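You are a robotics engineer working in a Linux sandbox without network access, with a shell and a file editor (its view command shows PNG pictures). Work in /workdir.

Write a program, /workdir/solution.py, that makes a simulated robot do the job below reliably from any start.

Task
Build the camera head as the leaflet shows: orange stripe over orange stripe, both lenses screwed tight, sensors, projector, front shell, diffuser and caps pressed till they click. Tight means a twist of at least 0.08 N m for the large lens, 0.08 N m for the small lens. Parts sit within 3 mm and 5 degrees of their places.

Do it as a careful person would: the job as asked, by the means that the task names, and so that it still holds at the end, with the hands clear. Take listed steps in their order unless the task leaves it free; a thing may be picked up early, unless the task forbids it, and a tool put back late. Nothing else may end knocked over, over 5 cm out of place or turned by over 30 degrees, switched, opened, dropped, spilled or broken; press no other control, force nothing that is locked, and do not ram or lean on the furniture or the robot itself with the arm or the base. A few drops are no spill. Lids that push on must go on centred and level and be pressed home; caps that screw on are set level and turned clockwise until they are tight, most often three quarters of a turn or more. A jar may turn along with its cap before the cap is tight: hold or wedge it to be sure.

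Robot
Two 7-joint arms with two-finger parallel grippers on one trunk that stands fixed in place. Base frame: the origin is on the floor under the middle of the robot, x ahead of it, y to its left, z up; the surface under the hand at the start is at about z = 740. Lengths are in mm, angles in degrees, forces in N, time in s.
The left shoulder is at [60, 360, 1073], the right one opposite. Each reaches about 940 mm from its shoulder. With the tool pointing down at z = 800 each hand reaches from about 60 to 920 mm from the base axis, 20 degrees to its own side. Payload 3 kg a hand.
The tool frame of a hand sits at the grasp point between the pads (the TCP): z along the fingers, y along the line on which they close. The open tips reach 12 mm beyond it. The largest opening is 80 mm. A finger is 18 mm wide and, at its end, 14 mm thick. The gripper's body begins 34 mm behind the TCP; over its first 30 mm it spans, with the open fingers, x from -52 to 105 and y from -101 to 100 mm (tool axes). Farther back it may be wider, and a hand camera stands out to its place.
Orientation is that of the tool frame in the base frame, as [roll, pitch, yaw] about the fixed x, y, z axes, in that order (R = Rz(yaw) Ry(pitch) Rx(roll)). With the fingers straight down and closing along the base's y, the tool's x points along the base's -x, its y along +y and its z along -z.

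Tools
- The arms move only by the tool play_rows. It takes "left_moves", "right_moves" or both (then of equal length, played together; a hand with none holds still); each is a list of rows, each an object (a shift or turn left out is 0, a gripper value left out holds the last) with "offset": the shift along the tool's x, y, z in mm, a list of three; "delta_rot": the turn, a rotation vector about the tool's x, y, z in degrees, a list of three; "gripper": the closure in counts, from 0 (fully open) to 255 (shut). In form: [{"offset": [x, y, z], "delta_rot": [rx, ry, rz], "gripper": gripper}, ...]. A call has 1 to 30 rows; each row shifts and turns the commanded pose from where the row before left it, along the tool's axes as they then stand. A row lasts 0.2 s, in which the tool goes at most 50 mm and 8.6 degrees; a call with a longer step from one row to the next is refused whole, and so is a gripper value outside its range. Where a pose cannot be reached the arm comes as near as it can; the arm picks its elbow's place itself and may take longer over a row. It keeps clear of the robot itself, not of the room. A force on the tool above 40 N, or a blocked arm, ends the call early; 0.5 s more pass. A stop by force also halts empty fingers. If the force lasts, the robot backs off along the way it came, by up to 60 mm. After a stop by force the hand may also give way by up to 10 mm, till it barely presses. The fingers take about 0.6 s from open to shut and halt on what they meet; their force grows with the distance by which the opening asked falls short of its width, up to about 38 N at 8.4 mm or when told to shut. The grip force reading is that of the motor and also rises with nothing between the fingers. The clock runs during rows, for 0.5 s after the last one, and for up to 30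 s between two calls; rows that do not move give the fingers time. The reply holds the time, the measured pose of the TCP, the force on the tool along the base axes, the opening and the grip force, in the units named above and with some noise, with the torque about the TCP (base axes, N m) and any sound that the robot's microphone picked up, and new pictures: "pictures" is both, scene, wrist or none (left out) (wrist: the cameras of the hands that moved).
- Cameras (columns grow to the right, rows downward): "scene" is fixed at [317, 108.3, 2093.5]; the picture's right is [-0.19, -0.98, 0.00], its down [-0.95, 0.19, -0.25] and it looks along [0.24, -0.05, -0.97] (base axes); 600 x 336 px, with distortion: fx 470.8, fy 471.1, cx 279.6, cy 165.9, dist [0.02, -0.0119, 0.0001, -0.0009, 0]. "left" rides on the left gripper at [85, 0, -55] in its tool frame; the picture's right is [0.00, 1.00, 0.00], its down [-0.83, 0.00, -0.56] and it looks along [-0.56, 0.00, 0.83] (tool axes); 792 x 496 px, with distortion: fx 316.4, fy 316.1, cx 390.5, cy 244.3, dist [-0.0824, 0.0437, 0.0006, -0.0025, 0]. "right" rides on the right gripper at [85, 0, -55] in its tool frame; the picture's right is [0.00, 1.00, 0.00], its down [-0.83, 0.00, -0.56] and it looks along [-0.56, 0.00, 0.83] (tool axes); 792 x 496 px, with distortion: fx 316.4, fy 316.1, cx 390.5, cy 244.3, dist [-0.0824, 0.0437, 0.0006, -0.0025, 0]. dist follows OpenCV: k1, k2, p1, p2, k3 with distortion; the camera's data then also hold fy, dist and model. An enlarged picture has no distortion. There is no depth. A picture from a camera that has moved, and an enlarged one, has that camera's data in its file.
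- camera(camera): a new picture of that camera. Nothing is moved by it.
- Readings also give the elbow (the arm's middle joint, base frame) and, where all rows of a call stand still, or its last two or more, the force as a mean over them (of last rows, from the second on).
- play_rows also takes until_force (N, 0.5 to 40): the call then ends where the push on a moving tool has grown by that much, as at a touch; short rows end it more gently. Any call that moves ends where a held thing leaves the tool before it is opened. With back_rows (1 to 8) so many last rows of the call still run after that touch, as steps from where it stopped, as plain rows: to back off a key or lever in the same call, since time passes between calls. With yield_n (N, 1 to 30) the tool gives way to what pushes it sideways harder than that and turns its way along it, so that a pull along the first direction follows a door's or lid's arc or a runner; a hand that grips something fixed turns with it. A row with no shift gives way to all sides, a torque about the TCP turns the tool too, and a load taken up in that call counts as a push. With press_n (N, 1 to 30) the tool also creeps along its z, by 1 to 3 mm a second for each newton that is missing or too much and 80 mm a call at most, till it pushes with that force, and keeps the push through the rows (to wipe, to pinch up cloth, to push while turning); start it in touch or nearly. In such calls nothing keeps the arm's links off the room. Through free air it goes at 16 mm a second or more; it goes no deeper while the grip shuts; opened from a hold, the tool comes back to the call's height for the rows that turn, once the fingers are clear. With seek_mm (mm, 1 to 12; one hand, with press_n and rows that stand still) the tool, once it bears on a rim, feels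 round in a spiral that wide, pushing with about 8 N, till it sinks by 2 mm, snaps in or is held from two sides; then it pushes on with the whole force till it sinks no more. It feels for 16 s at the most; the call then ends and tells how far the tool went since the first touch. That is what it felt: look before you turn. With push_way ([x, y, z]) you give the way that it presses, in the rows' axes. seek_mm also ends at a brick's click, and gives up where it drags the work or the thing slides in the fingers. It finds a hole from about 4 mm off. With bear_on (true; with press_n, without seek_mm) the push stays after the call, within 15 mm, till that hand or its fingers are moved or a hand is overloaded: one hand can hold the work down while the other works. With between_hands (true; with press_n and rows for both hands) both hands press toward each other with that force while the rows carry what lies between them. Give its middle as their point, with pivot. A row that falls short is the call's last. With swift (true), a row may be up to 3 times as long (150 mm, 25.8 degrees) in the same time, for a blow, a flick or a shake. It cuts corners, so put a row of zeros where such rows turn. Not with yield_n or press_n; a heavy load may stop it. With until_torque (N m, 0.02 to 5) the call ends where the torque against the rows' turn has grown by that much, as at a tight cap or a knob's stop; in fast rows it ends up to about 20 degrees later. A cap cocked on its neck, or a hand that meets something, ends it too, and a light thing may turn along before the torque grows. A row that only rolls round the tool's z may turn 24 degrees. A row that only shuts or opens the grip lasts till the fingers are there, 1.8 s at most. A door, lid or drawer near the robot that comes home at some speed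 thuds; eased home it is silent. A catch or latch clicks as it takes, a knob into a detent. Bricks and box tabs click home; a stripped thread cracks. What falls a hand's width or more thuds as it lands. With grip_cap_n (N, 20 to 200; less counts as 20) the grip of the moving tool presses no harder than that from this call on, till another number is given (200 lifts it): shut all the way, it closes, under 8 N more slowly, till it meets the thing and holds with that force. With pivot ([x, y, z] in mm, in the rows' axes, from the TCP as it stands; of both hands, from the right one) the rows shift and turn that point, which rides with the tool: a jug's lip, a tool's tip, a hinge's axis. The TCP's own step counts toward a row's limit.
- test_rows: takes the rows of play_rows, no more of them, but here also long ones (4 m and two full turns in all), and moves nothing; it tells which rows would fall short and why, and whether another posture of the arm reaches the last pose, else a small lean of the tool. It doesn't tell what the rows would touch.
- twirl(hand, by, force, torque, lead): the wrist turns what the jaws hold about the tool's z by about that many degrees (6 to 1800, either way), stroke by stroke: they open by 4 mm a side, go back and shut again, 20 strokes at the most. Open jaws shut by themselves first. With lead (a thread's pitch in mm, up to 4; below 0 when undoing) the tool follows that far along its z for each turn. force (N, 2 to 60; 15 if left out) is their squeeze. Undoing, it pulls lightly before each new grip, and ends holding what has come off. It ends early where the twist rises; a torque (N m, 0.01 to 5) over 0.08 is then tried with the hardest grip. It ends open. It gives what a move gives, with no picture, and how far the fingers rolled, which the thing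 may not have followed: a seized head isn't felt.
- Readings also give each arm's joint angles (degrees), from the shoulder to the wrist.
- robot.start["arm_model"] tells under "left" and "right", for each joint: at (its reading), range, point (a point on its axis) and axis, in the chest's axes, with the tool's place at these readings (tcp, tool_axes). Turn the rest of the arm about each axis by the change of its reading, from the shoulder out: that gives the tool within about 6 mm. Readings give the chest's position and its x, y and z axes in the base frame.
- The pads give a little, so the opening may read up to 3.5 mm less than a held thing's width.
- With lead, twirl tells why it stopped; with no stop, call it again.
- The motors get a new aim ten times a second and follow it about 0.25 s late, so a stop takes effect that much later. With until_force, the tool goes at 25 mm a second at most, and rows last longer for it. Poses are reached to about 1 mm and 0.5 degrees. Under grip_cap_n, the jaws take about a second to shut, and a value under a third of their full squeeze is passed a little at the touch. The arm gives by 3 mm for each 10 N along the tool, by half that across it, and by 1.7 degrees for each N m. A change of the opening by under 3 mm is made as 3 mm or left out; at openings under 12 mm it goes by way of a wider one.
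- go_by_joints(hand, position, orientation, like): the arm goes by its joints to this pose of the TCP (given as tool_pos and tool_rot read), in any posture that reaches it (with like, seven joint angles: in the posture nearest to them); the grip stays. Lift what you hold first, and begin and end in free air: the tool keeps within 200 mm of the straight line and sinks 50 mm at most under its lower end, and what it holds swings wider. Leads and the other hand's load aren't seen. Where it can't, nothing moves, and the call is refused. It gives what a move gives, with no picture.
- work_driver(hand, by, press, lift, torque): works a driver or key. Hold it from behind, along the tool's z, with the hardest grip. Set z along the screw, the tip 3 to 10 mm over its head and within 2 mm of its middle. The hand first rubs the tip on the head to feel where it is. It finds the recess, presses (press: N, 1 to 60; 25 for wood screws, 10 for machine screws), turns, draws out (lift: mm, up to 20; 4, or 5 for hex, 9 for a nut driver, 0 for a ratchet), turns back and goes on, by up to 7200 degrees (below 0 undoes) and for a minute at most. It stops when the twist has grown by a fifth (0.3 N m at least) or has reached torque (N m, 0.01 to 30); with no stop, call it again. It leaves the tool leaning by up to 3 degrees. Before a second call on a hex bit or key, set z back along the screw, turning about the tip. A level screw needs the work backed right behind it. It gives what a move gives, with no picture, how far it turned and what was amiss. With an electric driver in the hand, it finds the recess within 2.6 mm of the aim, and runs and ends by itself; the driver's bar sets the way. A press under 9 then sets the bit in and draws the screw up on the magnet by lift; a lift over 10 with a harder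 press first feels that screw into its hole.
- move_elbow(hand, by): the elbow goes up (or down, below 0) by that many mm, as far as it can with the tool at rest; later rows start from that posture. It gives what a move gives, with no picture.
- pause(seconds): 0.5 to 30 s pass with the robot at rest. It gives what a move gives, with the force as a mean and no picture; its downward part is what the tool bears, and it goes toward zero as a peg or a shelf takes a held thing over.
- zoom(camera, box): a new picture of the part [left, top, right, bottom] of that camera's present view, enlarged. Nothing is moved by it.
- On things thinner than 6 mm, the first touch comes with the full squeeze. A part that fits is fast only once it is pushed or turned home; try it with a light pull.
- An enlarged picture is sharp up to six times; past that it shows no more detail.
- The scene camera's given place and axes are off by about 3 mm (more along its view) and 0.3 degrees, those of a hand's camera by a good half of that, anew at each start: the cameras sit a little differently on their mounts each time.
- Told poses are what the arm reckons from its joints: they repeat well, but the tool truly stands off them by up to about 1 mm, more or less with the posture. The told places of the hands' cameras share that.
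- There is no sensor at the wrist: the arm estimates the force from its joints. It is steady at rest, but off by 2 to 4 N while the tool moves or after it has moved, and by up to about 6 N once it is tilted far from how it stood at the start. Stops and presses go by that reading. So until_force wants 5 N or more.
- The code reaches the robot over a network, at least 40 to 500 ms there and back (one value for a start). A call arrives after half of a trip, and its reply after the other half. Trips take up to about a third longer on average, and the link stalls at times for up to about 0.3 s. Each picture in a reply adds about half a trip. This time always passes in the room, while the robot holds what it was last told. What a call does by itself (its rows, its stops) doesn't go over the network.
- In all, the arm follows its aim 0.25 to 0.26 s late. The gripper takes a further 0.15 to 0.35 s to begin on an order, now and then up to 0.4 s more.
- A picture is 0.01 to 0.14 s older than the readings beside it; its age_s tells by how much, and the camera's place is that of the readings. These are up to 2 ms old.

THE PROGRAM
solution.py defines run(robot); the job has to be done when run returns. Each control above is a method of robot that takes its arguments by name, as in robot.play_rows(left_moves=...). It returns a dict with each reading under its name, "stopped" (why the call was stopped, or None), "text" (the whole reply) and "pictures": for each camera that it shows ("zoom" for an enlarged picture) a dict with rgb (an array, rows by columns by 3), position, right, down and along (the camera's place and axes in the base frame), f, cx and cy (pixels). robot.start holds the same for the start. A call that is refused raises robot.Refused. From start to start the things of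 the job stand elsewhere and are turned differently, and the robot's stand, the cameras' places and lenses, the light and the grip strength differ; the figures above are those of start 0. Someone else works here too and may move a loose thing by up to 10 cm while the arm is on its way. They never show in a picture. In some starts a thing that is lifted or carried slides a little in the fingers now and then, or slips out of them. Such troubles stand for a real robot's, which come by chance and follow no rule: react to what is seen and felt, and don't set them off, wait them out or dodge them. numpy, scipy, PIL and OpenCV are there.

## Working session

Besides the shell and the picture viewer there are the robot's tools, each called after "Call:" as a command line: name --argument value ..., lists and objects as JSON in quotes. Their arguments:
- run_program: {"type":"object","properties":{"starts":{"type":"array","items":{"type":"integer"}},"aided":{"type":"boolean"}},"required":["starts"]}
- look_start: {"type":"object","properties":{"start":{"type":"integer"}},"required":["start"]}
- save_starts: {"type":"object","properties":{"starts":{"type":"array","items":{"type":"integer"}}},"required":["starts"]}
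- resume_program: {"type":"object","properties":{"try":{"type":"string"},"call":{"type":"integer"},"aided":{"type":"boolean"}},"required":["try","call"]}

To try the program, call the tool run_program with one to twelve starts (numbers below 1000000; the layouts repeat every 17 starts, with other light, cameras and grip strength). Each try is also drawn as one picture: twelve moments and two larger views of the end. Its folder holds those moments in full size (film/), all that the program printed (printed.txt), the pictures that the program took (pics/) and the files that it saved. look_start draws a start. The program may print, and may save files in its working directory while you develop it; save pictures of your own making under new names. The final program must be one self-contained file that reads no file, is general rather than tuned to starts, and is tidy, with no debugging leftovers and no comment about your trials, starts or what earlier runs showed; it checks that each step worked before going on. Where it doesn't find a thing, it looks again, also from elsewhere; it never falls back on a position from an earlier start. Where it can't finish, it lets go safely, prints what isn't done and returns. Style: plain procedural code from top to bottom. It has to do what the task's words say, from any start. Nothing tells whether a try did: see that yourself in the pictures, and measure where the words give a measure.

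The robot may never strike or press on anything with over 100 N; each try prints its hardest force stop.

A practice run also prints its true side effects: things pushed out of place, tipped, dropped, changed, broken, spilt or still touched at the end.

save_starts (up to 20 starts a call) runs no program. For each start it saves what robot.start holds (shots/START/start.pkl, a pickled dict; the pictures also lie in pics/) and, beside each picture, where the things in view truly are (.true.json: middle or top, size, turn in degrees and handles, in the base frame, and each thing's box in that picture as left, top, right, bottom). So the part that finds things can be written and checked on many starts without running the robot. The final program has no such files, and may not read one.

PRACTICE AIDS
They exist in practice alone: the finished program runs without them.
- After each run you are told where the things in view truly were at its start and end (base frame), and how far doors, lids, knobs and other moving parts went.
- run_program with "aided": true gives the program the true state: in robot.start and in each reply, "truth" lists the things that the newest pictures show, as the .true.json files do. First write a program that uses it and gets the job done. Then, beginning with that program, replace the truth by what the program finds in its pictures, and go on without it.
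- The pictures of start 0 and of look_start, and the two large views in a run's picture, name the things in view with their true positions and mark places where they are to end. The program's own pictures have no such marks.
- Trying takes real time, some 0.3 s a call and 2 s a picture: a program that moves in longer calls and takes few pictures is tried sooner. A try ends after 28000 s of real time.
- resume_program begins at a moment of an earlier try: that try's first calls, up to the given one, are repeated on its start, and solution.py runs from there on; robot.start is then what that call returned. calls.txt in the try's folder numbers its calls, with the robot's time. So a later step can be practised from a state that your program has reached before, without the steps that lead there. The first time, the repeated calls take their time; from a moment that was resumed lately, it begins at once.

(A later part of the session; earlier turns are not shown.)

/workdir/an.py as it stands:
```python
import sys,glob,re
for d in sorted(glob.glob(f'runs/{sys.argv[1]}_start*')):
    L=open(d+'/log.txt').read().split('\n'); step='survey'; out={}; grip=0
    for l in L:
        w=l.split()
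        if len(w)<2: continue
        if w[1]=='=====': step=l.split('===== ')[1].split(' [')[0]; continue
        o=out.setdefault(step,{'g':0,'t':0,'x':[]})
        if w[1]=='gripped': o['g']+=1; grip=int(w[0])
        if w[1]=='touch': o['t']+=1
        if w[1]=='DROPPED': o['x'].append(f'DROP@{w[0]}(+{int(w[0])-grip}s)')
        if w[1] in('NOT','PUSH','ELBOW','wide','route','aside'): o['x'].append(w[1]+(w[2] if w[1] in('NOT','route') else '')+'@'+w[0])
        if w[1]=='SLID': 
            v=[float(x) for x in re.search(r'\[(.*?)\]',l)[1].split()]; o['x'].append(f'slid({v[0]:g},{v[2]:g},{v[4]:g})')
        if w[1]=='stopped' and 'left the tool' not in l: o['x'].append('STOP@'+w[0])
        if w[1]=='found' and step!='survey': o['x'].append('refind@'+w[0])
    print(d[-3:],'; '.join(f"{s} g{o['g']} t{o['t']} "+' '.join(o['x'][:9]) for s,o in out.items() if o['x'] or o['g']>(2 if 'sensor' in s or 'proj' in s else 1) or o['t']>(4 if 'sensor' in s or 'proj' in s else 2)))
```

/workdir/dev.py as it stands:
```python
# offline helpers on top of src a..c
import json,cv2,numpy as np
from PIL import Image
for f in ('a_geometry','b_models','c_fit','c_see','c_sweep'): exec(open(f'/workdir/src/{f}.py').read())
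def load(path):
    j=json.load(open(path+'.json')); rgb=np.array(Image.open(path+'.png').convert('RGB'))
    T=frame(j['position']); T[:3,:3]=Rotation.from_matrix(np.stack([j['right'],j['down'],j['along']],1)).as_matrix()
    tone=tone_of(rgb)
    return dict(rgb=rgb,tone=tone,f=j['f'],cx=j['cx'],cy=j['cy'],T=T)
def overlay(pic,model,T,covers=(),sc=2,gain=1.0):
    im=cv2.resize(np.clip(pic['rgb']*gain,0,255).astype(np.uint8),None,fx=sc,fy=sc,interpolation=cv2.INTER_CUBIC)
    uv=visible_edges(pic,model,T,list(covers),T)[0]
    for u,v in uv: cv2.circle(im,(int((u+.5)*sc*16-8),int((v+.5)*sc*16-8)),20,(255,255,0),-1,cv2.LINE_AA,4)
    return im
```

Call:
run_program --starts '[182,183,184,185,186,187,188,189,190,191,192,193]'

```text
start 182: the program ran to its end; ended at 1174 s after 611 calls; force stops 0; side effects: none; picture: runs/046_start182/film.png
truly, at the start (base frame, mm): camera back shell middle [665.0, -156.0, 753.0], turned -106.0 degrees; copper heat block middle [553.0, 101.0, 746.0], turned -7.0 degrees; circuit board middle [461.0, 184.0, 747.0], turned 119.0 degrees; end bumper middle [544.0, -94.0, 762.0], turned 8.0 degrees; end bumper middle [470.0, -77.0, 762.0], turned 28.0 degrees; depth sensor middle [742.0, -23.0, 749.0], turned -1.0 degrees; dot projector middle [615.0, 87.0, 749.0], turned 158.0 degrees; colour sensor middle [756.0, 196.0, 749.0], turned -21.0 degrees; camera front shell middle [598.0, -449.0, 758.0], turned -92.0 degrees; large lens middle [546.0, -274.0, 758.0], turned 35.0 degrees; large lens cap middle [666.0, -290.0, 746.0], turned 23.0 degrees; small lens middle [564.0, -339.0, 755.0], turned -79.0 degrees; small lens cap middle [715.0, -379.0, 746.0], turned 114.0 degrees; projector diffuser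 middle [655.0, -360.0, 747.0], turned -66.0 degrees
truly, at the end (base frame, mm): camera back shell middle [668.0, -162.0, 753.0], turned -112.0 degrees; copper heat block middle [668.0, -162.0, 750.0], turned -112.0 degrees; circuit board middle [668.0, -162.0, 763.0], turned -111.0 degrees; end bumper middle [697.0, -89.0, 765.0], turned 68.0 degrees; end bumper middle [639.0, -235.0, 765.0], turned -112.0 degrees; depth sensor middle [682.0, -127.0, 773.0], turned 69.0 degrees; dot projector middle [668.0, -162.0, 773.0], turned 69.0 degrees; colour sensor middle [654.0, -198.0, 773.0], turned 68.0 degrees; camera front shell middle [668.0, -162.0, 772.0], turned -112.0 degrees; large lens middle [682.0, -127.0, 802.0], turned 165.0 degrees; large lens cap middle [682.0, -127.0, 820.0], turned 16.0 degrees; small lens middle [654.0, -198.0, 799.0], turned -83.0 degrees; small lens cap middle [654.0, -198.0, 814.0], turned 152.0 degrees; projector diffuser middle [668.0, -162.0, 794.0], turned -128.0 degrees
The camera head is built.

start 183: the program ran to its end; ended at 1107 s after 450 calls; force stops 0; side effects: none; picture: runs/046_start183/film.png
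truly, at the start (base frame, mm): camera back shell middle [588.0, -137.0, 753.0], turned -123.0 degrees; copper heat block middle [468.0, -113.0, 746.0], turned 167.0 degrees; circuit board middle [659.0, 97.0, 747.0], turned -54.0 degrees; end bumper middle [618.0, 214.0, 762.0], turned 136.0 degrees; end bumper middle [519.0, 161.0, 762.0], turned 44.0 degrees; depth sensor middle [751.0, -52.0, 749.0], turned 88.0 degrees; dot projector middle [688.0, -7.0, 749.0], turned 4.0 degrees; colour sensor middle [833.0, 102.0, 749.0], turned -47.0 degrees; camera front shell middle [488.0, -342.0, 758.0], turned -91.0 degrees; large lens middle [716.0, -250.0, 758.0], turned -91.0 degrees; large lens cap middle [684.0, -306.0, 746.0], turned -97.0 degrees; small lens middle [625.0, -360.0, 755.0], turned -79.0 degrees; small lens cap middle [754.0, -360.0, 746.0], turned -104.0 degrees; projector diffuser middle [583.0, -342.0, 747.0], turned -82.0 degrees
truly, at the end (base frame, mm): camera back shell middle [587.0, -137.0, 753.0], turned -127.0 degrees; copper heat block middle [587.0, -138.0, 750.0], turned -127.0 degrees; circuit board middle [587.0, -137.0, 763.0], turned -126.0 degrees; end bumper middle [541.0, -201.0, 765.0], turned -126.0 degrees; end bumper middle [633.0, -74.0, 765.0], turned 53.0 degrees; depth sensor middle [610.0, -107.0, 773.0], turned 54.0 degrees; dot projector middle [587.0, -137.0, 773.0], turned 54.0 degrees; colour sensor middle [565.0, -168.0, 773.0], turned 54.0 degrees; camera front shell middle [587.0, -137.0, 772.0], turned -127.0 degrees; large lens middle [610.0, -107.0, 802.0], turned 24.0 degrees; large lens cap middle [610.0, -107.0, 820.0], turned -103.0 degrees; small lens middle [565.0, -168.0, 799.0], turned -52.0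 degrees; small lens cap middle [565.0, -168.0, 814.0], turned -96.0 degrees; projector diffuser middle [587.0, -137.0, 794.0], turned -58.0 degrees
The camera head is built.

start 184: the program ran to its end; ended at 1586 s after 796 calls; force stops 0; side effects: none; picture: runs/046_start184/film.png
truly, at the start (base frame, mm): camera back shell middle [655.0, -22.0, 753.0], turned 84.0 degrees; copper heat block middle [616.0, 119.0, 746.0], turned 60.0 degrees; circuit board middle [520.0, -196.0, 747.0], turned 108.0 degrees; end bumper middle [691.0, -210.0, 762.0], turned -166.0 degrees; end bumper middle [495.0, 24.0, 762.0], turned -146.0 degrees; depth sensor middle [760.0, 38.0, 749.0], turned -65.0 degrees; dot projector middle [683.0, 110.0, 749.0], turned -101.0 degrees; colour sensor middle [614.0, 201.0, 749.0], turned 79.0 degrees; camera front shell middle [507.0, -375.0, 758.0], turned -121.0 degrees; large lens middle [600.0, -191.0, 758.0], turned -112.0 degrees; large lens cap middle [752.0, -217.0, 746.0], turned -69.0 degrees; small lens middle [620.0, -262.0, 755.0], turned -58.0 degrees; small lens cap middle [783.0, -349.0, 746.0], turned -73.0 degrees; projector diffuser middle [599.0, -384.0, 747.0], turned 54.0 degrees
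truly, at the end (base frame, mm): camera back shell middle [656.0, -23.0, 753.0], turned 84.0 degrees; copper heat block middle [656.0, -23.0, 750.0], turned -96.0 degrees; circuit board middle [656.0, -23.0, 763.0], turned 84.0 degrees; end bumper middle [691.0, -210.0, 762.0], turned -166.0 degrees; end bumper middle [495.0, 24.0, 762.0], turned -146.0 degrees; depth sensor middle [652.0, -61.0, 773.0], turned -96.0 degrees; dot projector middle [656.0, -23.0, 773.0], turned -96.0 degrees; colour sensor middle [659.0, 15.0, 773.0], turned 84.0 degrees; camera front shell middle [419.0, -187.0, 767.0], turned 7.0 degrees; large lens middle [600.0, -191.0, 758.0], turned -112.0 degrees; large lens cap middle [752.0, -217.0, 746.0], turned -69.0 degrees; small lens middle [620.0, -262.0, 755.0], turned -58.0 degrees; small lens cap middle [783.0, -349.0, 746.0], turned -73.0 degrees; projector diffuser middle [599.0, -384.0, 747.0], turned 54.0 degrees
Not fitted: front shell, first bumper, second bumper, small lens, large lens, diffuser, large cap, small cap

start 185: the program ran to its end; ended at 1207 s after 541 calls; force stops 0; side effects: none; picture: runs/046_start185/film.png
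truly, at the start (base frame, mm): camera back shell middle [593.0, -29.0, 753.0], turned -86.0 degrees; copper heat block middle [422.0, 153.0, 746.0], turned -37.0 degrees; circuit board middle [597.0, 363.0, 747.0], turned 3.0 degrees; end bumper middle [595.0, 132.0, 762.0], turned 133.0 degrees; end bumper middle [730.0, 4.0, 762.0], turned -156.0 degrees; depth sensor middle [695.0, 88.0, 749.0], turned -61.0 degrees; dot projector middle [621.0, 205.0, 749.0], turned -22.0 degrees; colour sensor middle [725.0, 148.0, 749.0], turned -65.0 degrees; camera front shell middle [540.0, -258.0, 758.0], turned -85.0 degrees; large lens middle [749.0, -100.0, 758.0], turned -53.0 degrees; large lens cap middle [663.0, -161.0, 746.0], turned -29.0 degrees; small lens middle [689.0, -289.0, 755.0], turned -101.0 degrees; small lens cap middle [777.0, -198.0, 746.0], turned 30.0 degrees; projector diffuser middle [643.0, -286.0, 747.0], turned -108.0 degrees; leaflet middle [960.0, -26.0, 873.0], turned -88.0 degrees
truly, at the end (base frame, mm): camera back shell middle [585.0, -30.0, 753.0], turned -94.0 degrees; circuit board middle [586.0, -30.0, 763.0], turned -94.0 degrees; end bumper middle [580.0, -108.0, 765.0], turned -94.0 degrees; end bumper middle [591.0, 48.0, 765.0], turned 86.0 degrees; depth sensor middle [589.0, 8.0, 773.0], turned -94.0 degrees; dot projector middle [586.0, -30.0, 773.0], turned 86.0 degrees; colour sensor middle [583.0, -68.0, 773.0], turned -94.0 degrees; camera front shell middle [585.0, -30.0, 772.0], turned -94.0 degrees; large lens middle [588.0, 8.0, 802.0], turned 25.0 degrees; large lens cap middle [588.0, 8.0, 820.0], turned -33.0 degrees; small lens middle [583.0, -68.0, 799.0], turned -21.0 degrees; small lens cap middle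 [583.0, -68.0, 814.0], turned 26.0 degrees; projector diffuser middle [585.0, -30.0, 794.0], turned -23.0 degrees
The camera head is built.

start 186: the program ran to its end; ended at 918 s after 527 calls; force stops 3, the hardest at 42 N; side effects: none; picture: runs/046_start186/film.png
truly, at the start (base frame, mm): camera back shell middle [686.0, -34.0, 753.0], turned -179.0 degrees; copper heat block middle [602.0, 314.0, 746.0], turned -161.0 degrees; circuit board middle [584.0, 122.0, 747.0], turned -23.0 degrees; end bumper middle [664.0, 238.0, 762.0], turned -114.0 degrees; end bumper middle [661.0, 309.0, 762.0], turned 167.0 degrees; depth sensor middle [779.0, 116.0, 749.0], turned -62.0 degrees; dot projector middle [831.0, 145.0, 749.0], turned -109.0 degrees; colour sensor middle [749.0, 365.0, 749.0], turned -98.0 degrees; camera front shell middle [492.0, -162.0, 758.0], turned -123.0 degrees; large lens middle [658.0, -104.0, 758.0], turned -93.0 degrees; large lens cap middle [765.0, -152.0, 746.0], turned -13.0 degrees; small lens middle [665.0, -245.0, 755.0], turned -53.0 degrees; small lens cap middle [763.0, -252.0, 746.0], turned -80.0 degrees; projector diffuser middle [688.0, -341.0, 747.0], turned -75.0 degrees; leaflet middle [971.0, 106.0, 873.0], turned -91.0 degrees
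truly, at the end (base frame, mm): 
Not fitted: front shell, first bumper, second bumper, small lens, large lens, diffuser, large cap, small cap

start 187: the program ran to its end; ended at 1101 s after 505 calls; force stops 0; side effects: none; picture: runs/046_start187/film.png
truly, at the start (base frame, mm): camera back shell middle [718.0, 29.0, 753.0], turned -6.0 degrees; copper heat block middle [474.0, -1.0, 746.0], turned 94.0 degrees; circuit board middle [750.0, 194.0, 747.0], turned 8.0 degrees; end bumper middle [541.0, -40.0, 762.0], turned 106.0 degrees; end bumper middle [564.0, 168.0, 762.0], turned -131.0 degrees; depth sensor middle [720.0, 133.0, 749.0], turned -90.0 degrees; dot projector middle [791.0, 266.0, 749.0], turned 62.0 degrees; colour sensor middle [661.0, 256.0, 749.0], turned 67.0 degrees; camera front shell middle [584.0, -250.0, 758.0], turned -91.0 degrees; large lens middle [632.0, -63.0, 758.0], turned -105.0 degrees; large lens cap middle [795.0, -126.0, 746.0], turned -75.0 degrees; small lens middle [734.0, -181.0, 752.0], turned 104.0 degrees; small lens cap middle [791.0, -242.0, 746.0], turned 155.0 degrees; projector diffuser middle [731.0, -232.0, 747.0], turned -118.0 degrees; leaflet middle [994.0, 68.0, 873.0], turned -91.0 degrees
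truly, at the end (base frame, mm): camera back shell middle [718.0, 28.0, 753.0], turned -13.0 degrees; circuit board middle [718.0, 28.0, 763.0], turned -13.0 degrees; end bumper middle [795.0, 10.0, 765.0], turned -12.0 degrees; end bumper middle [642.0, 46.0, 765.0], turned 167.0 degrees; depth sensor middle [681.0, 37.0, 773.0], turned -13.0 degrees; dot projector middle [718.0, 28.0, 773.0], turned 167.0 degrees; colour sensor middle [755.0, 20.0, 773.0], turned 167.0 degrees; camera front shell middle [718.0, 28.0, 772.0], turned -13.0 degrees; large lens middle [681.0, 37.0, 802.0], turned 33.0 degrees; large lens cap middle [681.0, 37.0, 820.0], turned -59.0 degrees; small lens middle [755.0, 19.0, 799.0], turned 121.0 degrees; small lens cap middle [755.0, 19.0, 814.0], turned 157.0 degrees; projector diffuser middle [718.0, 28.0, 794.0], turned -8.0 degrees
The camera head is built.

start 188: the program ran to its end; ended at 1085 s after 473 calls; force stops 0; side effects: none; picture: runs/046_start188/film.png
truly, at the start (base frame, mm): camera back shell middle [610.0, 49.0, 753.0], turned 5.0 degrees; copper heat block middle [649.0, 180.0, 746.0], turned 25.0 degrees; circuit board middle [426.0, 288.0, 747.0], turned -111.0 degrees; end bumper middle [732.0, 208.0, 762.0], turned 143.0 degrees; end bumper middle [832.0, 350.0, 762.0], turned 54.0 degrees; depth sensor middle [753.0, 56.0, 749.0], turned 150.0 degrees; dot projector middle [671.0, 241.0, 749.0], turned 38.0 degrees; colour sensor middle [627.0, 338.0, 749.0], turned 142.0 degrees; camera front shell middle [523.0, -162.0, 758.0], turned -82.0 degrees; large lens middle [730.0, -1.0, 758.0], turned -91.0 degrees; large lens cap middle [653.0, -36.0, 746.0], turned -98.0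 degrees; small lens middle [683.0, -188.0, 755.0], turned -65.0 degrees; small lens cap middle [750.0, -160.0, 746.0], turned -99.0 degrees; projector diffuser middle [736.0, -227.0, 747.0], turned -81.0 degrees; leaflet middle [904.0, 68.0, 873.0], turned -91.0 degrees
truly, at the end (base frame, mm): camera back shell middle [611.0, 48.0, 753.0], turned -1.0 degrees; copper heat block middle [610.0, 48.0, 750.0], turned -1.0 degrees; end bumper middle [533.0, 49.0, 765.0], turned 179.0 degrees; end bumper middle [688.0, 47.0, 765.0], turned -1.0 degrees; depth sensor middle [573.0, 49.0, 773.0], turned -1.0 degrees; dot projector middle [611.0, 49.0, 773.0], turned -1.0 degrees; colour sensor middle [649.0, 48.0, 773.0], turned -1.0 degrees; camera front shell middle [611.0, 48.0, 772.0], turned -1.0 degrees; large lens middle [573.0, 49.0, 802.0], turned -104.0 degrees; large lens cap middle [573.0, 49.0, 820.0], turned -174.0 degrees; small lens middle [649.0, 48.0, 799.0], turned -62.0 degrees; small lens cap middle [649.0, 48.0, 814.0], turned -99.0 degrees; projector diffuser middle [611.0, 48.0, 794.0], turned 53.0 degrees
The camera head is built.

start 189: the program ran to its end; ended at 939 s after 420 calls; force stops 0; side effects: none; picture: runs/046_start189/film.png
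truly, at the start (base frame, mm): camera back shell middle [696.0, -39.0, 753.0], turned 88.0 degrees; copper heat block middle [874.0, 241.0, 746.0], turned -64.0 degrees; circuit board middle [610.0, 172.0, 747.0], turned 3.0 degrees; end bumper middle [766.0, -13.0, 762.0], turned -37.0 degrees; end bumper middle [564.0, -51.0, 762.0], turned 93.0 degrees; depth sensor middle [743.0, 183.0, 749.0], turned -125.0 degrees; dot projector middle [727.0, 93.0, 749.0], turned -117.0 degrees; colour sensor middle [766.0, 237.0, 749.0], turned 111.0 degrees; camera front shell middle [496.0, -268.0, 758.0], turned -82.0 degrees; large lens middle [610.0, -200.0, 758.0], turned -62.0 degrees; large lens cap middle [740.0, -203.0, 746.0], turned -112.0 degrees; small lens middle [679.0, -288.0, 755.0], turned -51.0 degrees; small lens cap middle [797.0, -271.0, 746.0], turned -110.0 degrees; projector diffuser middle [818.0, -202.0, 747.0], turned -120.0 degrees
truly, at the end (base frame, mm): camera back shell middle [695.0, -40.0, 753.0], turned 85.0 degrees; copper heat block middle [695.0, -41.0, 750.0], turned -95.0 degrees; circuit board middle [695.0, -41.0, 763.0], turned 86.0 degrees; end bumper middle [702.0, 37.0, 765.0], turned 85.0 degrees; end bumper middle [689.0, -119.0, 765.0], turned -94.0 degrees; depth sensor middle [693.0, -78.0, 773.0], turned -94.0 degrees; dot projector middle [695.0, -41.0, 773.0], turned -94.0 degrees; colour sensor middle [698.0, -3.0, 773.0], turned -94.0 degrees; camera front shell middle [695.0, -40.0, 772.0], turned 85.0 degrees; large lens middle [692.0, -78.0, 802.0], turned -50.0 degrees; large lens cap middle [692.0, -78.0, 820.0], turned -102.0 degrees; small lens middle [699.0, -2.0, 799.0], turned -51.0 degrees; small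 lens cap middle [699.0, -2.0, 814.0], turned -54.0 degrees; projector diffuser middle [695.0, -40.0, 794.0], turned -49.0 degrees
The camera head is built.

start 190: the program ran to its end; ended at 1056 s after 416 calls; force stops 0; side effects: none; picture: runs/046_start190/film.png
truly, at the start (base frame, mm): camera back shell middle [541.0, -86.0, 753.0], turned -12.0 degrees; copper heat block middle [734.0, -70.0, 746.0], turned 154.0 degrees; circuit board middle [561.0, 58.0, 747.0], turned 130.0 degrees; end bumper middle [505.0, -221.0, 762.0], turned 72.0 degrees; end bumper middle [528.0, 181.0, 762.0], turned 59.0 degrees; depth sensor middle [685.0, -8.0, 749.0], turned -178.0 degrees; dot projector middle [698.0, 161.0, 749.0], turned -119.0 degrees; colour sensor middle [754.0, 239.0, 749.0], turned -20.0 degrees; camera front shell middle [505.0, -356.0, 758.0], turned -63.0 degrees; large lens middle [582.0, -211.0, 758.0], turned -102.0 degrees; large lens cap middle [744.0, -220.0, 746.0], turned -57.0 degrees; small lens middle [683.0, -297.0, 755.0], turned -107.0 degrees; small lens cap middle [812.0, -336.0, 746.0], turned 171.0 degrees; projector diffuser middle [743.0, -277.0, 747.0], turned 78.0 degrees
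truly, at the end (base frame, mm): camera back shell middle [541.0, -89.0, 753.0], turned -16.0 degrees; copper heat block middle [541.0, -89.0, 750.0], turned 164.0 degrees; circuit board middle [541.0, -89.0, 763.0], turned -16.0 degrees; end bumper middle [466.0, -68.0, 765.0], turned 164.0 degrees; end bumper middle [617.0, -110.0, 765.0], turned -16.0 degrees; depth sensor middle [505.0, -79.0, 773.0], turned 164.0 degrees; dot projector middle [541.0, -89.0, 773.0], turned -16.0 degrees; colour sensor middle [578.0, -99.0, 773.0], turned 165.0 degrees; camera front shell middle [541.0, -89.0, 772.0], turned -16.0 degrees; large lens middle [505.0, -79.0, 802.0], turned 33.0 degrees; large lens cap middle [505.0, -79.0, 820.0], turned -60.0 degrees; small lens middle [578.0, -99.0, 799.0], turned -107.0 degrees; small lens cap middle [578.0, -99.0, 814.0], turned 110.0 degrees; projector diffuser middle [541.0, -89.0, 794.0], turned -145.0 degrees
The camera head is built.

start 191: the program ran to its end; ended at 1185 s after 488 calls; force stops 0; side effects: none; picture: runs/046_start191/film.png
truly, at the start (base frame, mm): camera back shell middle [616.0, -166.0, 753.0], turned -98.0 degrees; copper heat block middle [534.0, -159.0, 746.0], turned -109.0 degrees; circuit board middle [504.0, 164.0, 747.0], turned -171.0 degrees; end bumper middle [769.0, -200.0, 762.0], turned -60.0 degrees; end bumper middle [651.0, 289.0, 762.0], turned -120.0 degrees; depth sensor middle [792.0, 58.0, 749.0], turned -83.0 degrees; dot projector middle [848.0, 95.0, 749.0], turned 141.0 degrees; colour sensor middle [838.0, 193.0, 749.0], turned -109.0 degrees; camera front shell middle [567.0, -442.0, 758.0], turned -89.0 degrees; large lens middle [705.0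, -212.0, 758.0], turned -103.0 degrees; large lens cap middle [767.0, -293.0, 746.0], turned -89.0 degrees; small lens middle [544.0, -305.0, 755.0], turned -108.0 degrees; small lens cap middle [626.0, -314.0, 746.0], turned -64.0 degrees; projector diffuser middle [682.0, -279.0, 747.0], turned -5.0 degrees; leaflet middle [919.0, -162.0, 873.0], turned -90.0 degrees
truly, at the end (base frame, mm): camera back shell middle [609.0, -167.0, 753.0], turned -109.0 degrees; copper heat block middle [609.0, -167.0, 750.0], turned -108.0 degrees; circuit board middle [609.0, -167.0, 763.0], turned -108.0 degrees; end bumper middle [584.0, -241.0, 765.0], turned -108.0 degrees; end bumper middle [633.0, -93.0, 765.0], turned 71.0 degrees; depth sensor middle [621.0, -131.0, 773.0], turned 72.0 degrees; dot projector middle [609.0, -167.0, 773.0], turned 72.0 degrees; colour sensor middle [597.0, -203.0, 773.0], turned -108.0 degrees; camera front shell middle [609.0, -167.0, 772.0], turned -109.0 degrees; large lens middle [621.0, -131.0, 802.0], turned 18.0 degrees; large lens cap middle [621.0, -131.0, 820.0], turned -32.0 degrees; small lens middle [597.0, -203.0, 799.0], turned -109.0 degrees; small lens cap middle [597.0, -203.0, 814.0], turned -67.0 degrees; projector diffuser middle [609.0, -167.0, 794.0], turned 127.0 degrees
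The camera head is built.

start 192: the program ran to its end; ended at 1002 s after 452 calls; force stops 0; side effects: none; picture: runs/046_start192/film.png
truly, at the start (base frame, mm): camera back shell middle [635.0, -112.0, 753.0], turned -102.0 degrees; copper heat block middle [696.0, 13.0, 746.0], turned 97.0 degrees; circuit board middle [377.0, 101.0, 747.0], turned -82.0 degrees; end bumper middle [634.0, 123.0, 762.0], turned 90.0 degrees; end bumper middle [529.0, -110.0, 762.0], turned -41.0 degrees; depth sensor middle [618.0, 57.0, 749.0], turned 62.0 degrees; dot projector middle [620.0, 183.0, 749.0], turned -108.0 degrees; colour sensor middle [754.0, 255.0, 749.0], turned -54.0 degrees; camera front shell middle [509.0, -267.0, 758.0], turned -78.0 degrees; large lens middle [649.0, -246.0, 758.0], turned -99.0 degrees; large lens cap middle [718.0, -254.0, 746.0], turned 70.0 degrees; small lens middle [639.0, -328.0, 752.0], turned -9.0 degrees; small lens cap middle [703.0, -309.0, 746.0], turned -92.0 degrees; projector diffuser middle [681.0, -388.0, 747.0], turned -119.0 degrees
truly, at the end (base frame, mm): camera back shell middle [634.0, -112.0, 753.0], turned -106.0 degrees; copper heat block middle [634.0, -112.0, 750.0], turned 74.0 degrees; end bumper middle [612.0, -187.0, 765.0], turned -106.0 degrees; end bumper middle [655.0, -37.0, 765.0], turned 74.0 degrees; depth sensor middle [644.0, -76.0, 773.0], turned 74.0 degrees; dot projector middle [634.0, -112.0, 773.0], turned -106.0 degrees; colour sensor middle [623.0, -149.0, 773.0], turned 74.0 degrees; camera front shell middle [634.0, -112.0, 772.0], turned -106.0 degrees; large lens middle [644.0, -76.0, 802.0], turned -85.0 degrees; large lens cap middle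 [644.0, -76.0, 820.0], turned 54.0 degrees; small lens middle [623.0, -149.0, 799.0], turned -84.0 degrees; small lens cap middle [623.0, -149.0, 814.0], turned -93.0 degrees; projector diffuser middle [634.0, -112.0, 794.0], turned -1.0 degrees
The camera head is built.

start 193: the program ran to its end; ended at 978 s after 478 calls; force stops 0; side effects: none; picture: runs/046_start193/film.png
truly, at the start (base frame, mm): camera back shell middle [680.0, -83.0, 753.0], turned -93.0 degrees; copper heat block middle [718.0, 94.0, 746.0], turned 114.0 degrees; circuit board middle [521.0, 11.0, 747.0], turned -29.0 degrees; end bumper middle [600.0, 201.0, 762.0], turned -166.0 degrees; end bumper middle [668.0, 244.0, 762.0], turned 131.0 degrees; depth sensor middle [754.0, -29.0, 749.0], turned -65.0 degrees; dot projector middle [769.0, 197.0, 749.0], turned -51.0 degrees; colour sensor middle [743.0, 249.0, 749.0], turned 6.0 degrees; camera front shell middle [603.0, -297.0, 758.0], turned -119.0 degrees; large lens middle [806.0, -106.0, 758.0], turned -66.0 degrees; large lens cap middle [802.0, -222.0, 746.0], turned 103.0 degrees; small lens middle [740.0, -225.0, 755.0], turned -82.0 degrees; small lens cap middle [769.0, -292.0, 746.0], turned -89.0 degrees; projector diffuser middle [704.0, -317.0, 747.0], turned -78.0 degrees; leaflet middle [974.0, 20.0, 873.0], turned -96.0 degrees
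truly, at the end (base frame, mm): camera back shell middle [678.0, -86.0, 753.0], turned -105.0 degrees; copper heat block middle [678.0, -86.0, 750.0], turned -105.0 degrees; circuit board middle [678.0, -86.0, 763.0], turned -104.0 degrees; end bumper middle [659.0, -162.0, 765.0], turned -104.0 degrees; end bumper middle [698.0, -10.0, 765.0], turned 75.0 degrees; depth sensor middle [688.0, -49.0, 773.0], turned 76.0 degrees; dot projector middle [678.0, -86.0, 773.0], turned 76.0 degrees; colour sensor middle [669.0, -123.0, 773.0], turned -104.0 degrees; camera front shell middle [678.0, -86.0, 772.0], turned -105.0 degrees; large lens middle [688.0, -49.0, 802.0], turned -173.0 degrees; large lens cap middle [688.0, -49.0, 820.0], turned 104.0 degrees; small lens middle [669.0, -123.0, 799.0], turned -94.0 degrees; small lens cap middle [669.0, -123.0, 814.0], turned -89.0 degrees; projector diffuser middle [678.0, -86.0, 794.0], turned 43.0 degrees
The camera head is built.
```

```bash
cd /workdir; python3 an.py 046; echo; awk '/===== front shell/,0' runs/046_start184/log.txt | cut -c1-200 | head -70; echo ......; awk '/===== front shell/,0' runs/046_start186/log.txt | cut -c1-260 | head -70; cat ps1.txt | grep -v "OK [0-9]* \[\]"; wc -l ps1.txt
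```

```text
182 heat block g1 t1 slid(0.1,2.3,0.4); circuit board g3 t1 DROP@139(+4s); colour sensor g2 t1 NOTTHERE@377; first bumper g2 t20 slid(1.2,-0.5,-0.9); diffuser g3 t1 DROP@1011(+3s) slid(-1.3,-1,0.3)
183 colour sensor g3 t4 
184 heat block g1 t3 ; front shell g1 t0 refind@515 refind@649 refind@775 refind@898 refind@1023 refind@1152 ELBOW@1253 refind@1305 refind@1423
185 depth sensor g2 t1 NOTTHERE@153; small lens g1 t1 NOTTHERE@640; large lens g2 t1 DROP@852(+3s); diffuser g1 t9 
186 heat block g3 t1 DROP@68(+3s) slid(3.1,-1,0.3); depth sensor g2 t4 slid(0.3,1.5,-2); front shell g4 t0 DROP@475(+3s) NOTTHERE@637 wide@699 STOP@700 slid(-0.6,-2.2,-1.1) wide@739 STOP@740 wide@822 STOP@823
187 depth sensor g2 t5 ; first bumper g1 t3 ; small lens g2 t1 NOTTHERE@521 refind@560; diffuser g2 t2 wide@956 wide@957 ELBOW@977
188 depth sensor g3 t4 ; second bumper g2 t3 
189 depth sensor g1 t1 slid(-0.1,3.7,-0.2); first bumper g2 t1 slid(0.8,4.8,-2.9)
190 depth sensor g1 t1 NOTTHERE@166; first bumper g1 t2 slid(0.2,2.2,1); large cap g1 t1 slid(0.4,2,0.4)
191 dot projector g3 t4 slid(-0.7,0.5,0.1) ELBOW@310; second bumper g2 t2 slid(-0.9,-0.2,-1.5); diffuser g1 t1 slid(0.2,2.1,0.1)
192 second bumper g2 t2 ; small lens g3 t1 
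193 dot projector g2 t4 slid(-0.1,2.1,0.2); large lens g2 t1 NOTTHERE@657

370 ===== front shell [37 41 -8 93 7 46 -70] [1 -32 -16 165 -12 46 -5]
370 plan front shell False 6.5 right (180, 0)
383 inspect front shell 0.91 (506.8 -374.7 740.0 y-120.6) [0.4 0.7 0.1] #51
390 at grip True [0.21 0.15 -0.85] #52
394 gripped 53.5 44.3
394 in hand 0.78 0.78 [0.29 -0.4 -0.06] #53
396 set down front shell (460.0 -140.0 740.0 y-170.7)
401 in hand 0.91 0.91 [0.32 -0.53 0.02] #54
410 lifted -0.2 -1.6
411 plan front shell True 9.2 right (0, 0)
419 inspect front shell 0.26 (456.7 -141.6 740.0 y0.5) [3.6 1.1 171.2] #55
434 close front shell 0.29 [423.4 -191 766.6] (423.4 -186.7 749.1 y8.5 lean14) #56
434 close front shell 0.29 [423.4 -191 766.6] (423.4 -186.7 749.1 y8.5 lean14) #57
434 close front shell 0.29 [423.4 -191 766.6] (423.4 -186.7 749.1 y8.5 lean14) #58
448 look 390.0 -140.0 #59
452 look 430.0 -10.0 #60
457 look 430.0 -270.0 #61
467 look 690 200 #62
471 look 550 330 #63
475 look 400 200 #64
484 look 690 -200 #65
488 look 550 -330 #66
492 look 400 -200 #67
497 look 560 -60 #68
502 look 700 -420 #69
507 look 330 -400 #70
515 look 300 60 #71
515 found front shell 0.4 (421.6 -196.4 740.0 y7.7) 13
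525 close front shell 0.36 [419.2 -179.7 771.9] (420.3 -180.9 754.0 y6.3 lean5) #72
525 close front shell 0.36 [419.2 -179.7 771.9] (420.3 -180.9 754.0 y6.3 lean5) #73
525 close front shell 0.36 [419.2 -179.7 771.9] (420.3 -180.9 754.0 y6.3 lean5) #74
545 base 0.89 (655.9 -23.4 740.0 y84.2)
545 close front shell 0.41 [642.5 -14 771.9] (641.6 -14.1 753.9 y83.4 lean3) #75
545 close front shell 0.41 [642.5 -14 771.9] (641.6 -14.1 753.9 y83.4 lean3) #76
545 close front shell 0.41 [642.5 -14 771.9] (641.6 -14.1 753.9 y83.4 lean3) #77
545 plan front shell True 8.4 right (0, 0)
566 inspect front shell 0.33 (425.0 -190.7 740.0 y7.1) [4.2 5.2 -0.6] #78
577 close front shell 0.41 [418.8 -179 774.6] (418.9 -179.8 756.6 y7.2) #79
577 close front shell 0.41 [418.8 -179 774.6] (418.9 -179.8 756.6 y7.2) #80
577 close front shell 0.41 [418.8 -179 774.6] (418.9 -179.8 756.6 y7.2) #81
592 look 351.55020571173947 -196.42107468275685 #82
596 look 391.55020571173947 -66.42107468275685 #83
600 look 391.55020571173947 -326.42107468275685 #84
609 look 690 200 #85
613 look 550 330 #86
617 look 400 200 #87
626 look 690 -200 #88
630 look 550 -330 #89
635 look 400 -200 #90
639 look 560 -60 #91
644 look 700 -420 #92
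649 look 330 -400 #93
649 found front shell 0.36 (421.5 -180.0 740.0 y4.1) 12
660 close front shell 0.32 [426.7 -187.8 766.5] (425.6 -182.1 749.4 y-173.1 lean19) #94
660 close front shell 0.32 [426.7 -187.8 766.5] (425.6 -182.1 749.4 y-173.1 lean19) #95
660 close front shell 0.32 [426.7 -187.8 766.5] (425.6 -182.1 749.4 y-173.1 lean19) #96
678 base 0.85 (656.0 -22.7 740.0 y84.1)
678 close front shell 0.35 [655.8 -36.5 769.8] (654.3 -34.9 751.9 y-95.3 lean7) #97
678 close front shell 0.35 [655.8 -36.5 769.8] (654.3 -34.9 751.9 y-95.3 lean7) #98
678 close front shell 0.35 [655.8 -36.5 769.8] (654.3 -34.9 751.9 y-95.3 lean7) #99
678 plan front shell True 3.0 right (0, 0)
694 inspect front shell 0.33 (423.2 -176.6 740.0 y6.8) [2 3.3 2.7] #100
704 close front shell 0.31 [424.7 -189.2 767.7] (424.0 -184.2 750.4 y6.9 lean16) #101
704 close front shell 0.31 [424.7 -189.2 767.7] (424.0 -184.2 750.4 y6.9 lean16) #102
704 close front shell 0.31 [424.7 -189.2 767.7] (424.0 -184.2 750.4 y6.9 lean16) #103
718 look 351.46494776293207 -180.02379065065708 #104
722 look 391.46494776293207 -50.02379065065708 #105
726 look 391.46494776293207 -310.0237906506571 #106
734 look 690 200 #107
739 look 550 330 #108
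......
451 ===== front shell [44 44 -13 87 12 50 28] [6 -33 -23 165 -17 47 -2]
451 plan front shell True 8.8 right (180, 0)
464 inspect front shell 0.94 (491.8 -162.3 740.0 y-123.0) [-1.4 0.3 0] #75
469 at grip True [0.16 0.22 -0.3] #76
472 gripped 54.0 30.9
472 in hand 0.85 0.84 [0.11 0.12 0.17] #77
475 stopped stopped in row 5 (right hand): the held thing left the tool; the commanded pose is now the measured one
475 DROPPED front shell 0.0 (504.0 -148.6 852.5 y53.2) (492.3 -161.7 791.5 y56.9)
486 close front shell 0.72 [572.6 -228.8 757.1] (572.5 -228.7 739.1 y-127.4) #78
486 close front shell 0.72 [572.6 -228.8 757.1] (572.5 -228.7 739.1 y-127.4) #79
486 close front shell 0.72 [572.6 -228.8 757.1] (572.5 -228.7 739.1 y-127.4) #80
502 close front shell 0.67 [572.7 -228.6 757.2] (572.6 -228.5 739.2 y-127.5) #81
502 close front shell 0.67 [572.7 -228.6 757.2] (572.6 -228.5 739.2 y-127.5) #82
502 close front shell 0.67 [572.7 -228.6 757.2] (572.6 -228.5 739.2 y-127.5) #83
502 plan front shell True 7.6 right (180, 0)
516 inspect front shell 0.46 (572.6 -229.2 740.0 y-127.6) [0.5 0.2 -0.1] #84
525 close front shell 0.65 [572.7 -228.5 757.3] (572.4 -228.5 739.3 y52.3) #85
525 close front shell 0.65 [572.7 -228.5 757.3] (572.4 -228.5 739.3 y52.3) #86
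525 close front shell 0.65 [572.7 -228.5 757.3] (572.4 -228.5 739.3 y52.3) #87
542 close front shell 0.66 [572.7 -228.7 757.1] (572.6 -228.6 739.1 y-127.5) #88
542 close front shell 0.66 [572.7 -228.7 757.1] (572.6 -228.6 739.1 y-127.5) #89
542 close front shell 0.66 [572.7 -228.7 757.1] (572.6 -228.6 739.1 y-127.5) #90
542 plan front shell True 7.6 right (180, 0)
557 inspect front shell 0.51 (571.2 -231.0 740.0 y-127.7) [2.7 0.2 -0.2] #91
566 close front shell 0.67 [572.7 -228.9 756.9] (572.5 -228.7 738.9 y52.5) #92
566 close front shell 0.67 [572.7 -228.9 756.9] (572.5 -228.7 738.9 y52.5) #93
566 close front shell 0.67 [572.7 -228.9 756.9] (572.5 -228.7 738.9 y52.5) #94
582 close front shell 0.64 [572.8 -228.6 757] (572.6 -228.5 739.0 y-127.5) #95
582 close front shell 0.64 [572.8 -228.6 757] (572.6 -228.5 739.0 y-127.5) #96
582 close front shell 0.64 [572.8 -228.6 757] (572.6 -228.5 739.0 y-127.5) #97
582 plan front shell True 7.6 right (180, 0)
594 inspect front shell 0.5 (572.9 -229.2 740.0 y-127.8) [0.5 0.4 -0.3] #98
603 close front shell 0.66 [572.6 -228.6 757.2] (572.4 -228.4 739.2 y-127.5) #99
603 close front shell 0.66 [572.6 -228.6 757.2] (572.4 -228.4 739.2 y-127.5) #100
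603 close front shell 0.66 [572.6 -228.6 757.2] (572.4 -228.4 739.2 y-127.5) #101
618 close front shell 0.66 [572.8 -228.7 757.1] (572.8 -228.6 739.1 y-127.5) #102
618 close front shell 0.66 [572.8 -228.7 757.1] (572.8 -228.6 739.1 y-127.5) #103
618 close front shell 0.66 [572.8 -228.7 757.1] (572.8 -228.6 739.1 y-127.5) #104
618 plan front shell True 7.6 right (180, 0)
631 inspect front shell 0.64 (572.5 -228.8 740.0 y-127.6) [0.2 -0.2 -0.1] #105
637 at grip False [0.58 1.15 -0.9] #106
637 NOT THERE front shell (572.9 -228.1 767.7 y52.3) (573.1 -227.6 766.1 y52.4)
647 close front shell 0.66 [572.6 -228.7 757] (572.4 -228.5 739.0 y-127.5) #107
647 close front shell 0.66 [572.6 -228.7 757] (572.4 -228.5 739.0 y-127.5) #108
647 close front shell 0.66 [572.6 -228.7 757] (572.4 -228.5 739.0 y-127.5) #109
662 close front shell 0.67 [572.7 -228.7 757.2] (572.6 -228.6 739.2 y-127.5) #110
662 close front shell 0.67 [572.7 -228.7 757.2] (572.6 -228.6 739.2 y-127.5) #111
662 close front shell 0.67 [572.7 -228.7 757.2] (572.6 -228.6 739.2 y-127.5) #112
662 plan front shell True 22.8 left (0, 0)
680 inspect front shell 0.6 (573.1 -228.0 740.0 y-127.6) [-0.8 -0.1 -0.1] #113
684 at grip True [-0.08 0.02 -0.23] #114
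687 gripped 53.8 31.0
687 in hand 0.6 0.59 [0.1 -0.07 0.15] #115
692 inspect back shell 0.92 (685.7 -33.0 740.0 y-178.9) [1.2 -0.7 0.2] #116
695 inspect back shell 0.91 (686.0 -34.0 740.0 y-179.0) [-0.3 1.1 -0.1] #117
695 seat 0.91 [0 -0.51 0.79 0.06] #117
697 in hand 0.6 0.6 [0.1 0.07 0.14] #118
699 wide left [1.7 1.1 -16.9 -0.1 0.4 -0.2] 656 -102 (686.0 -33.5 791.8 y-179.0) [33.4, 53.7, -1.7, 75.5, 1.7, 50.6, -147.5] chest axes: [[1.0, 0.0, 0.0008], [0.0, 1.0, -0.0002], [-0.0008, 0.0002, 1.0]]
700 stopped stopped in row 3 (left hand): the force on the tool passed its limit at 40 N (the readings are from after the stop); the commanded pose is now the measured one
701 set down front shell (580.0 120.0 740.0 y-179.0)
704 in hand 0.58 0.59 [-0.46 -2.27 -0.97] #119
704 SLID front shell [-0.6 -0.1 -2.2 -0.1 -1.1 0.1] False
711 lifted 0.0 -1.0
712 plan front shell True 10.0 left (180, 0)
720 inspect front shell 0.65 (579.4 120.2 740.0 y-178.8) [0.6 -0.3 0.2] #120
725 at grip True [-0.17 -0.03 -0.35] #121
728 gripped 53.8 30.8
728 in hand 0.61 0.61 [0.14 0.16 0.28] #122
733 inspect back shell 0.82 (687.2 -34.4 740.0 y-179.0) [-1.2 0.4 0] #123
735 inspect back shell 0.86 (687.1 -33.8 740.0 y-179.2) [0 -0.5 -0.2] #124
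5 OK 35 ['down:heat block', 'down:small lens', 'down:small lens']
6 OK 48 ['down:first bumper']
10 OK 42 ['down:first bumper']
11 OK 45 ['down:small lens']
12 OK 52 ['down:front shell']
13 OK 42 ['down:front shell', 'down:first bumper']
14 OK 39 ['down:small lens', 'down:small lens']
15 OK 42 ['down:front shell', 'down:large lens']
16 OK 39 ['down:first bumper']
21 OK 46 ['down:first bumper']
22 OK 36 ['down:second bumper', 'down:small lens', 'down:small lens']
23 OK 48 ['down:small lens']
24 OK 46 ['down:first bumper', 'down:large lens']
25 OK 41 ['down:small lens', 'down:large lens']
27 OK 43 ['down:front shell', 'down:small lens', 'down:small cap']
28 OK 45 ['down:circuit board']
31 OK 49 ['down:large cap']
33 OK 35 ['down:front shell']
34 OK 46 ['down:large lens']
36 OK 37 ['down:large lens']
37 OK 33 ['down:front shell', 'down:second bumper', 'down:small lens', 'down:small lens']
38 OK 36 ['down:small lens', 'down:small lens']
41 OK 34 ['down:small lens', 'down:small lens']
43 OK 38 ['down:circuit board', 'down:small lens', 'down:small lens']
44 OK 30 ['down:small lens', 'down:small lens']
46 OK 43 ['down:large lens', 'down:large cap']
47 OK 30 ['down:small lens', 'down:small lens']
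48 OK 32 ['down:small lens', 'down:small lens']
49 OK 37 ['down:large cap']
51 OK 32 ['down:large lens']
53 OK 25 ['down:small lens', 'down:small lens']
56 OK 30 ['down:circuit board']
57 OK 30 ['down:heat block']
58 OK 29 ['down:circuit board', 'down:small lens', 'down:small lens']
62 OK 24 ['down:small lens', 'down:small lens']
63 OK 32 ['down:circuit board', 'down:first bumper']
64 OK 29 ['down:small lens', 'down:small cap']
65 OK 33 ['down:first bumper']
66 OK 29 ['down:front shell']
67 OK 28 ['down:small lens', 'down:small lens']
68 OK 28 ['down:front shell']
69 OK 27 ['down:small lens', 'down:large cap']
73 OK 24 ['down:small lens', 'down:small lens']
76 OK 27 ['down:small lens', 'down:small lens', 'down:large cap']
77 OK 22 ['down:circuit board', 'down:small lens', 'down:small lens']
81 OK 30 ['down:large cap']
79 ps1.txt
```

View /workdir/runs/046_start186/film.png

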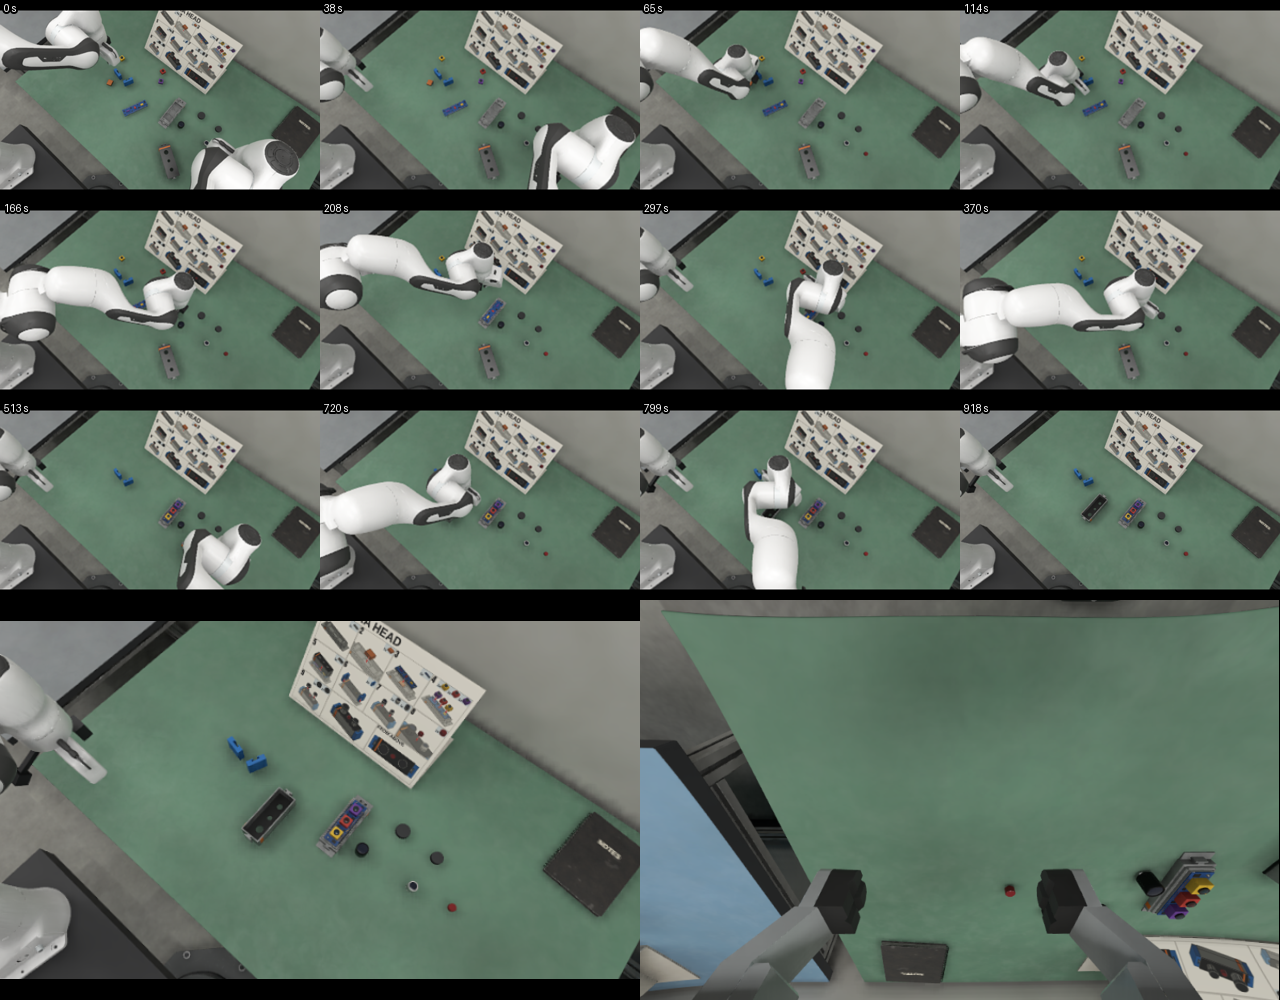

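```bash
cd /workdir && awk '$0 ~ /[0-9]/' runs/046_start184/calls.txt | sed -n '170,200p' | cut -c1-260; ls runs/046_start184/film | head -20; python3 k.py 046_start184 53,54,55,56
```

```text
170 318.9 s play_rows
171 320.8 s play_rows
172 322.5 s play_rows
173 327.1 s play_rows
174 330.3 s play_rows
175 330.7 s zoom
176 333.3 s play_rows
177 336.5 s play_rows
178 336.9 s zoom
179 338.5 s play_rows
180 340.0 s play_rows
181 340.4 s zoom
182 342.4 s play_rows
183 346.6 s play_rows
184 347.0 s zoom
185 349.7 s play_rows
186 350.1 s zoom
187 350.9 s zoom
188 353.0 s play_rows
189 356.3 s play_rows
190 357.6 s play_rows
191 359.0 s play_rows
192 360.3 s play_rows
193 361.6 s play_rows
194 362.9 s play_rows
195 364.7 s play_rows
196 366.4 s play_rows
197 368.3 s play_rows
198 370.1 s play_rows
199 375.0 s play_rows
200 379.5 s play_rows
00_0s.png
01_50s.png
02_94s.png
03_159s.png
04_256s.png
05_356s.png
06_558s.png
07_728s.png
08_904s.png
09_1121s.png
10_1310s.png
11_1586s.png
```

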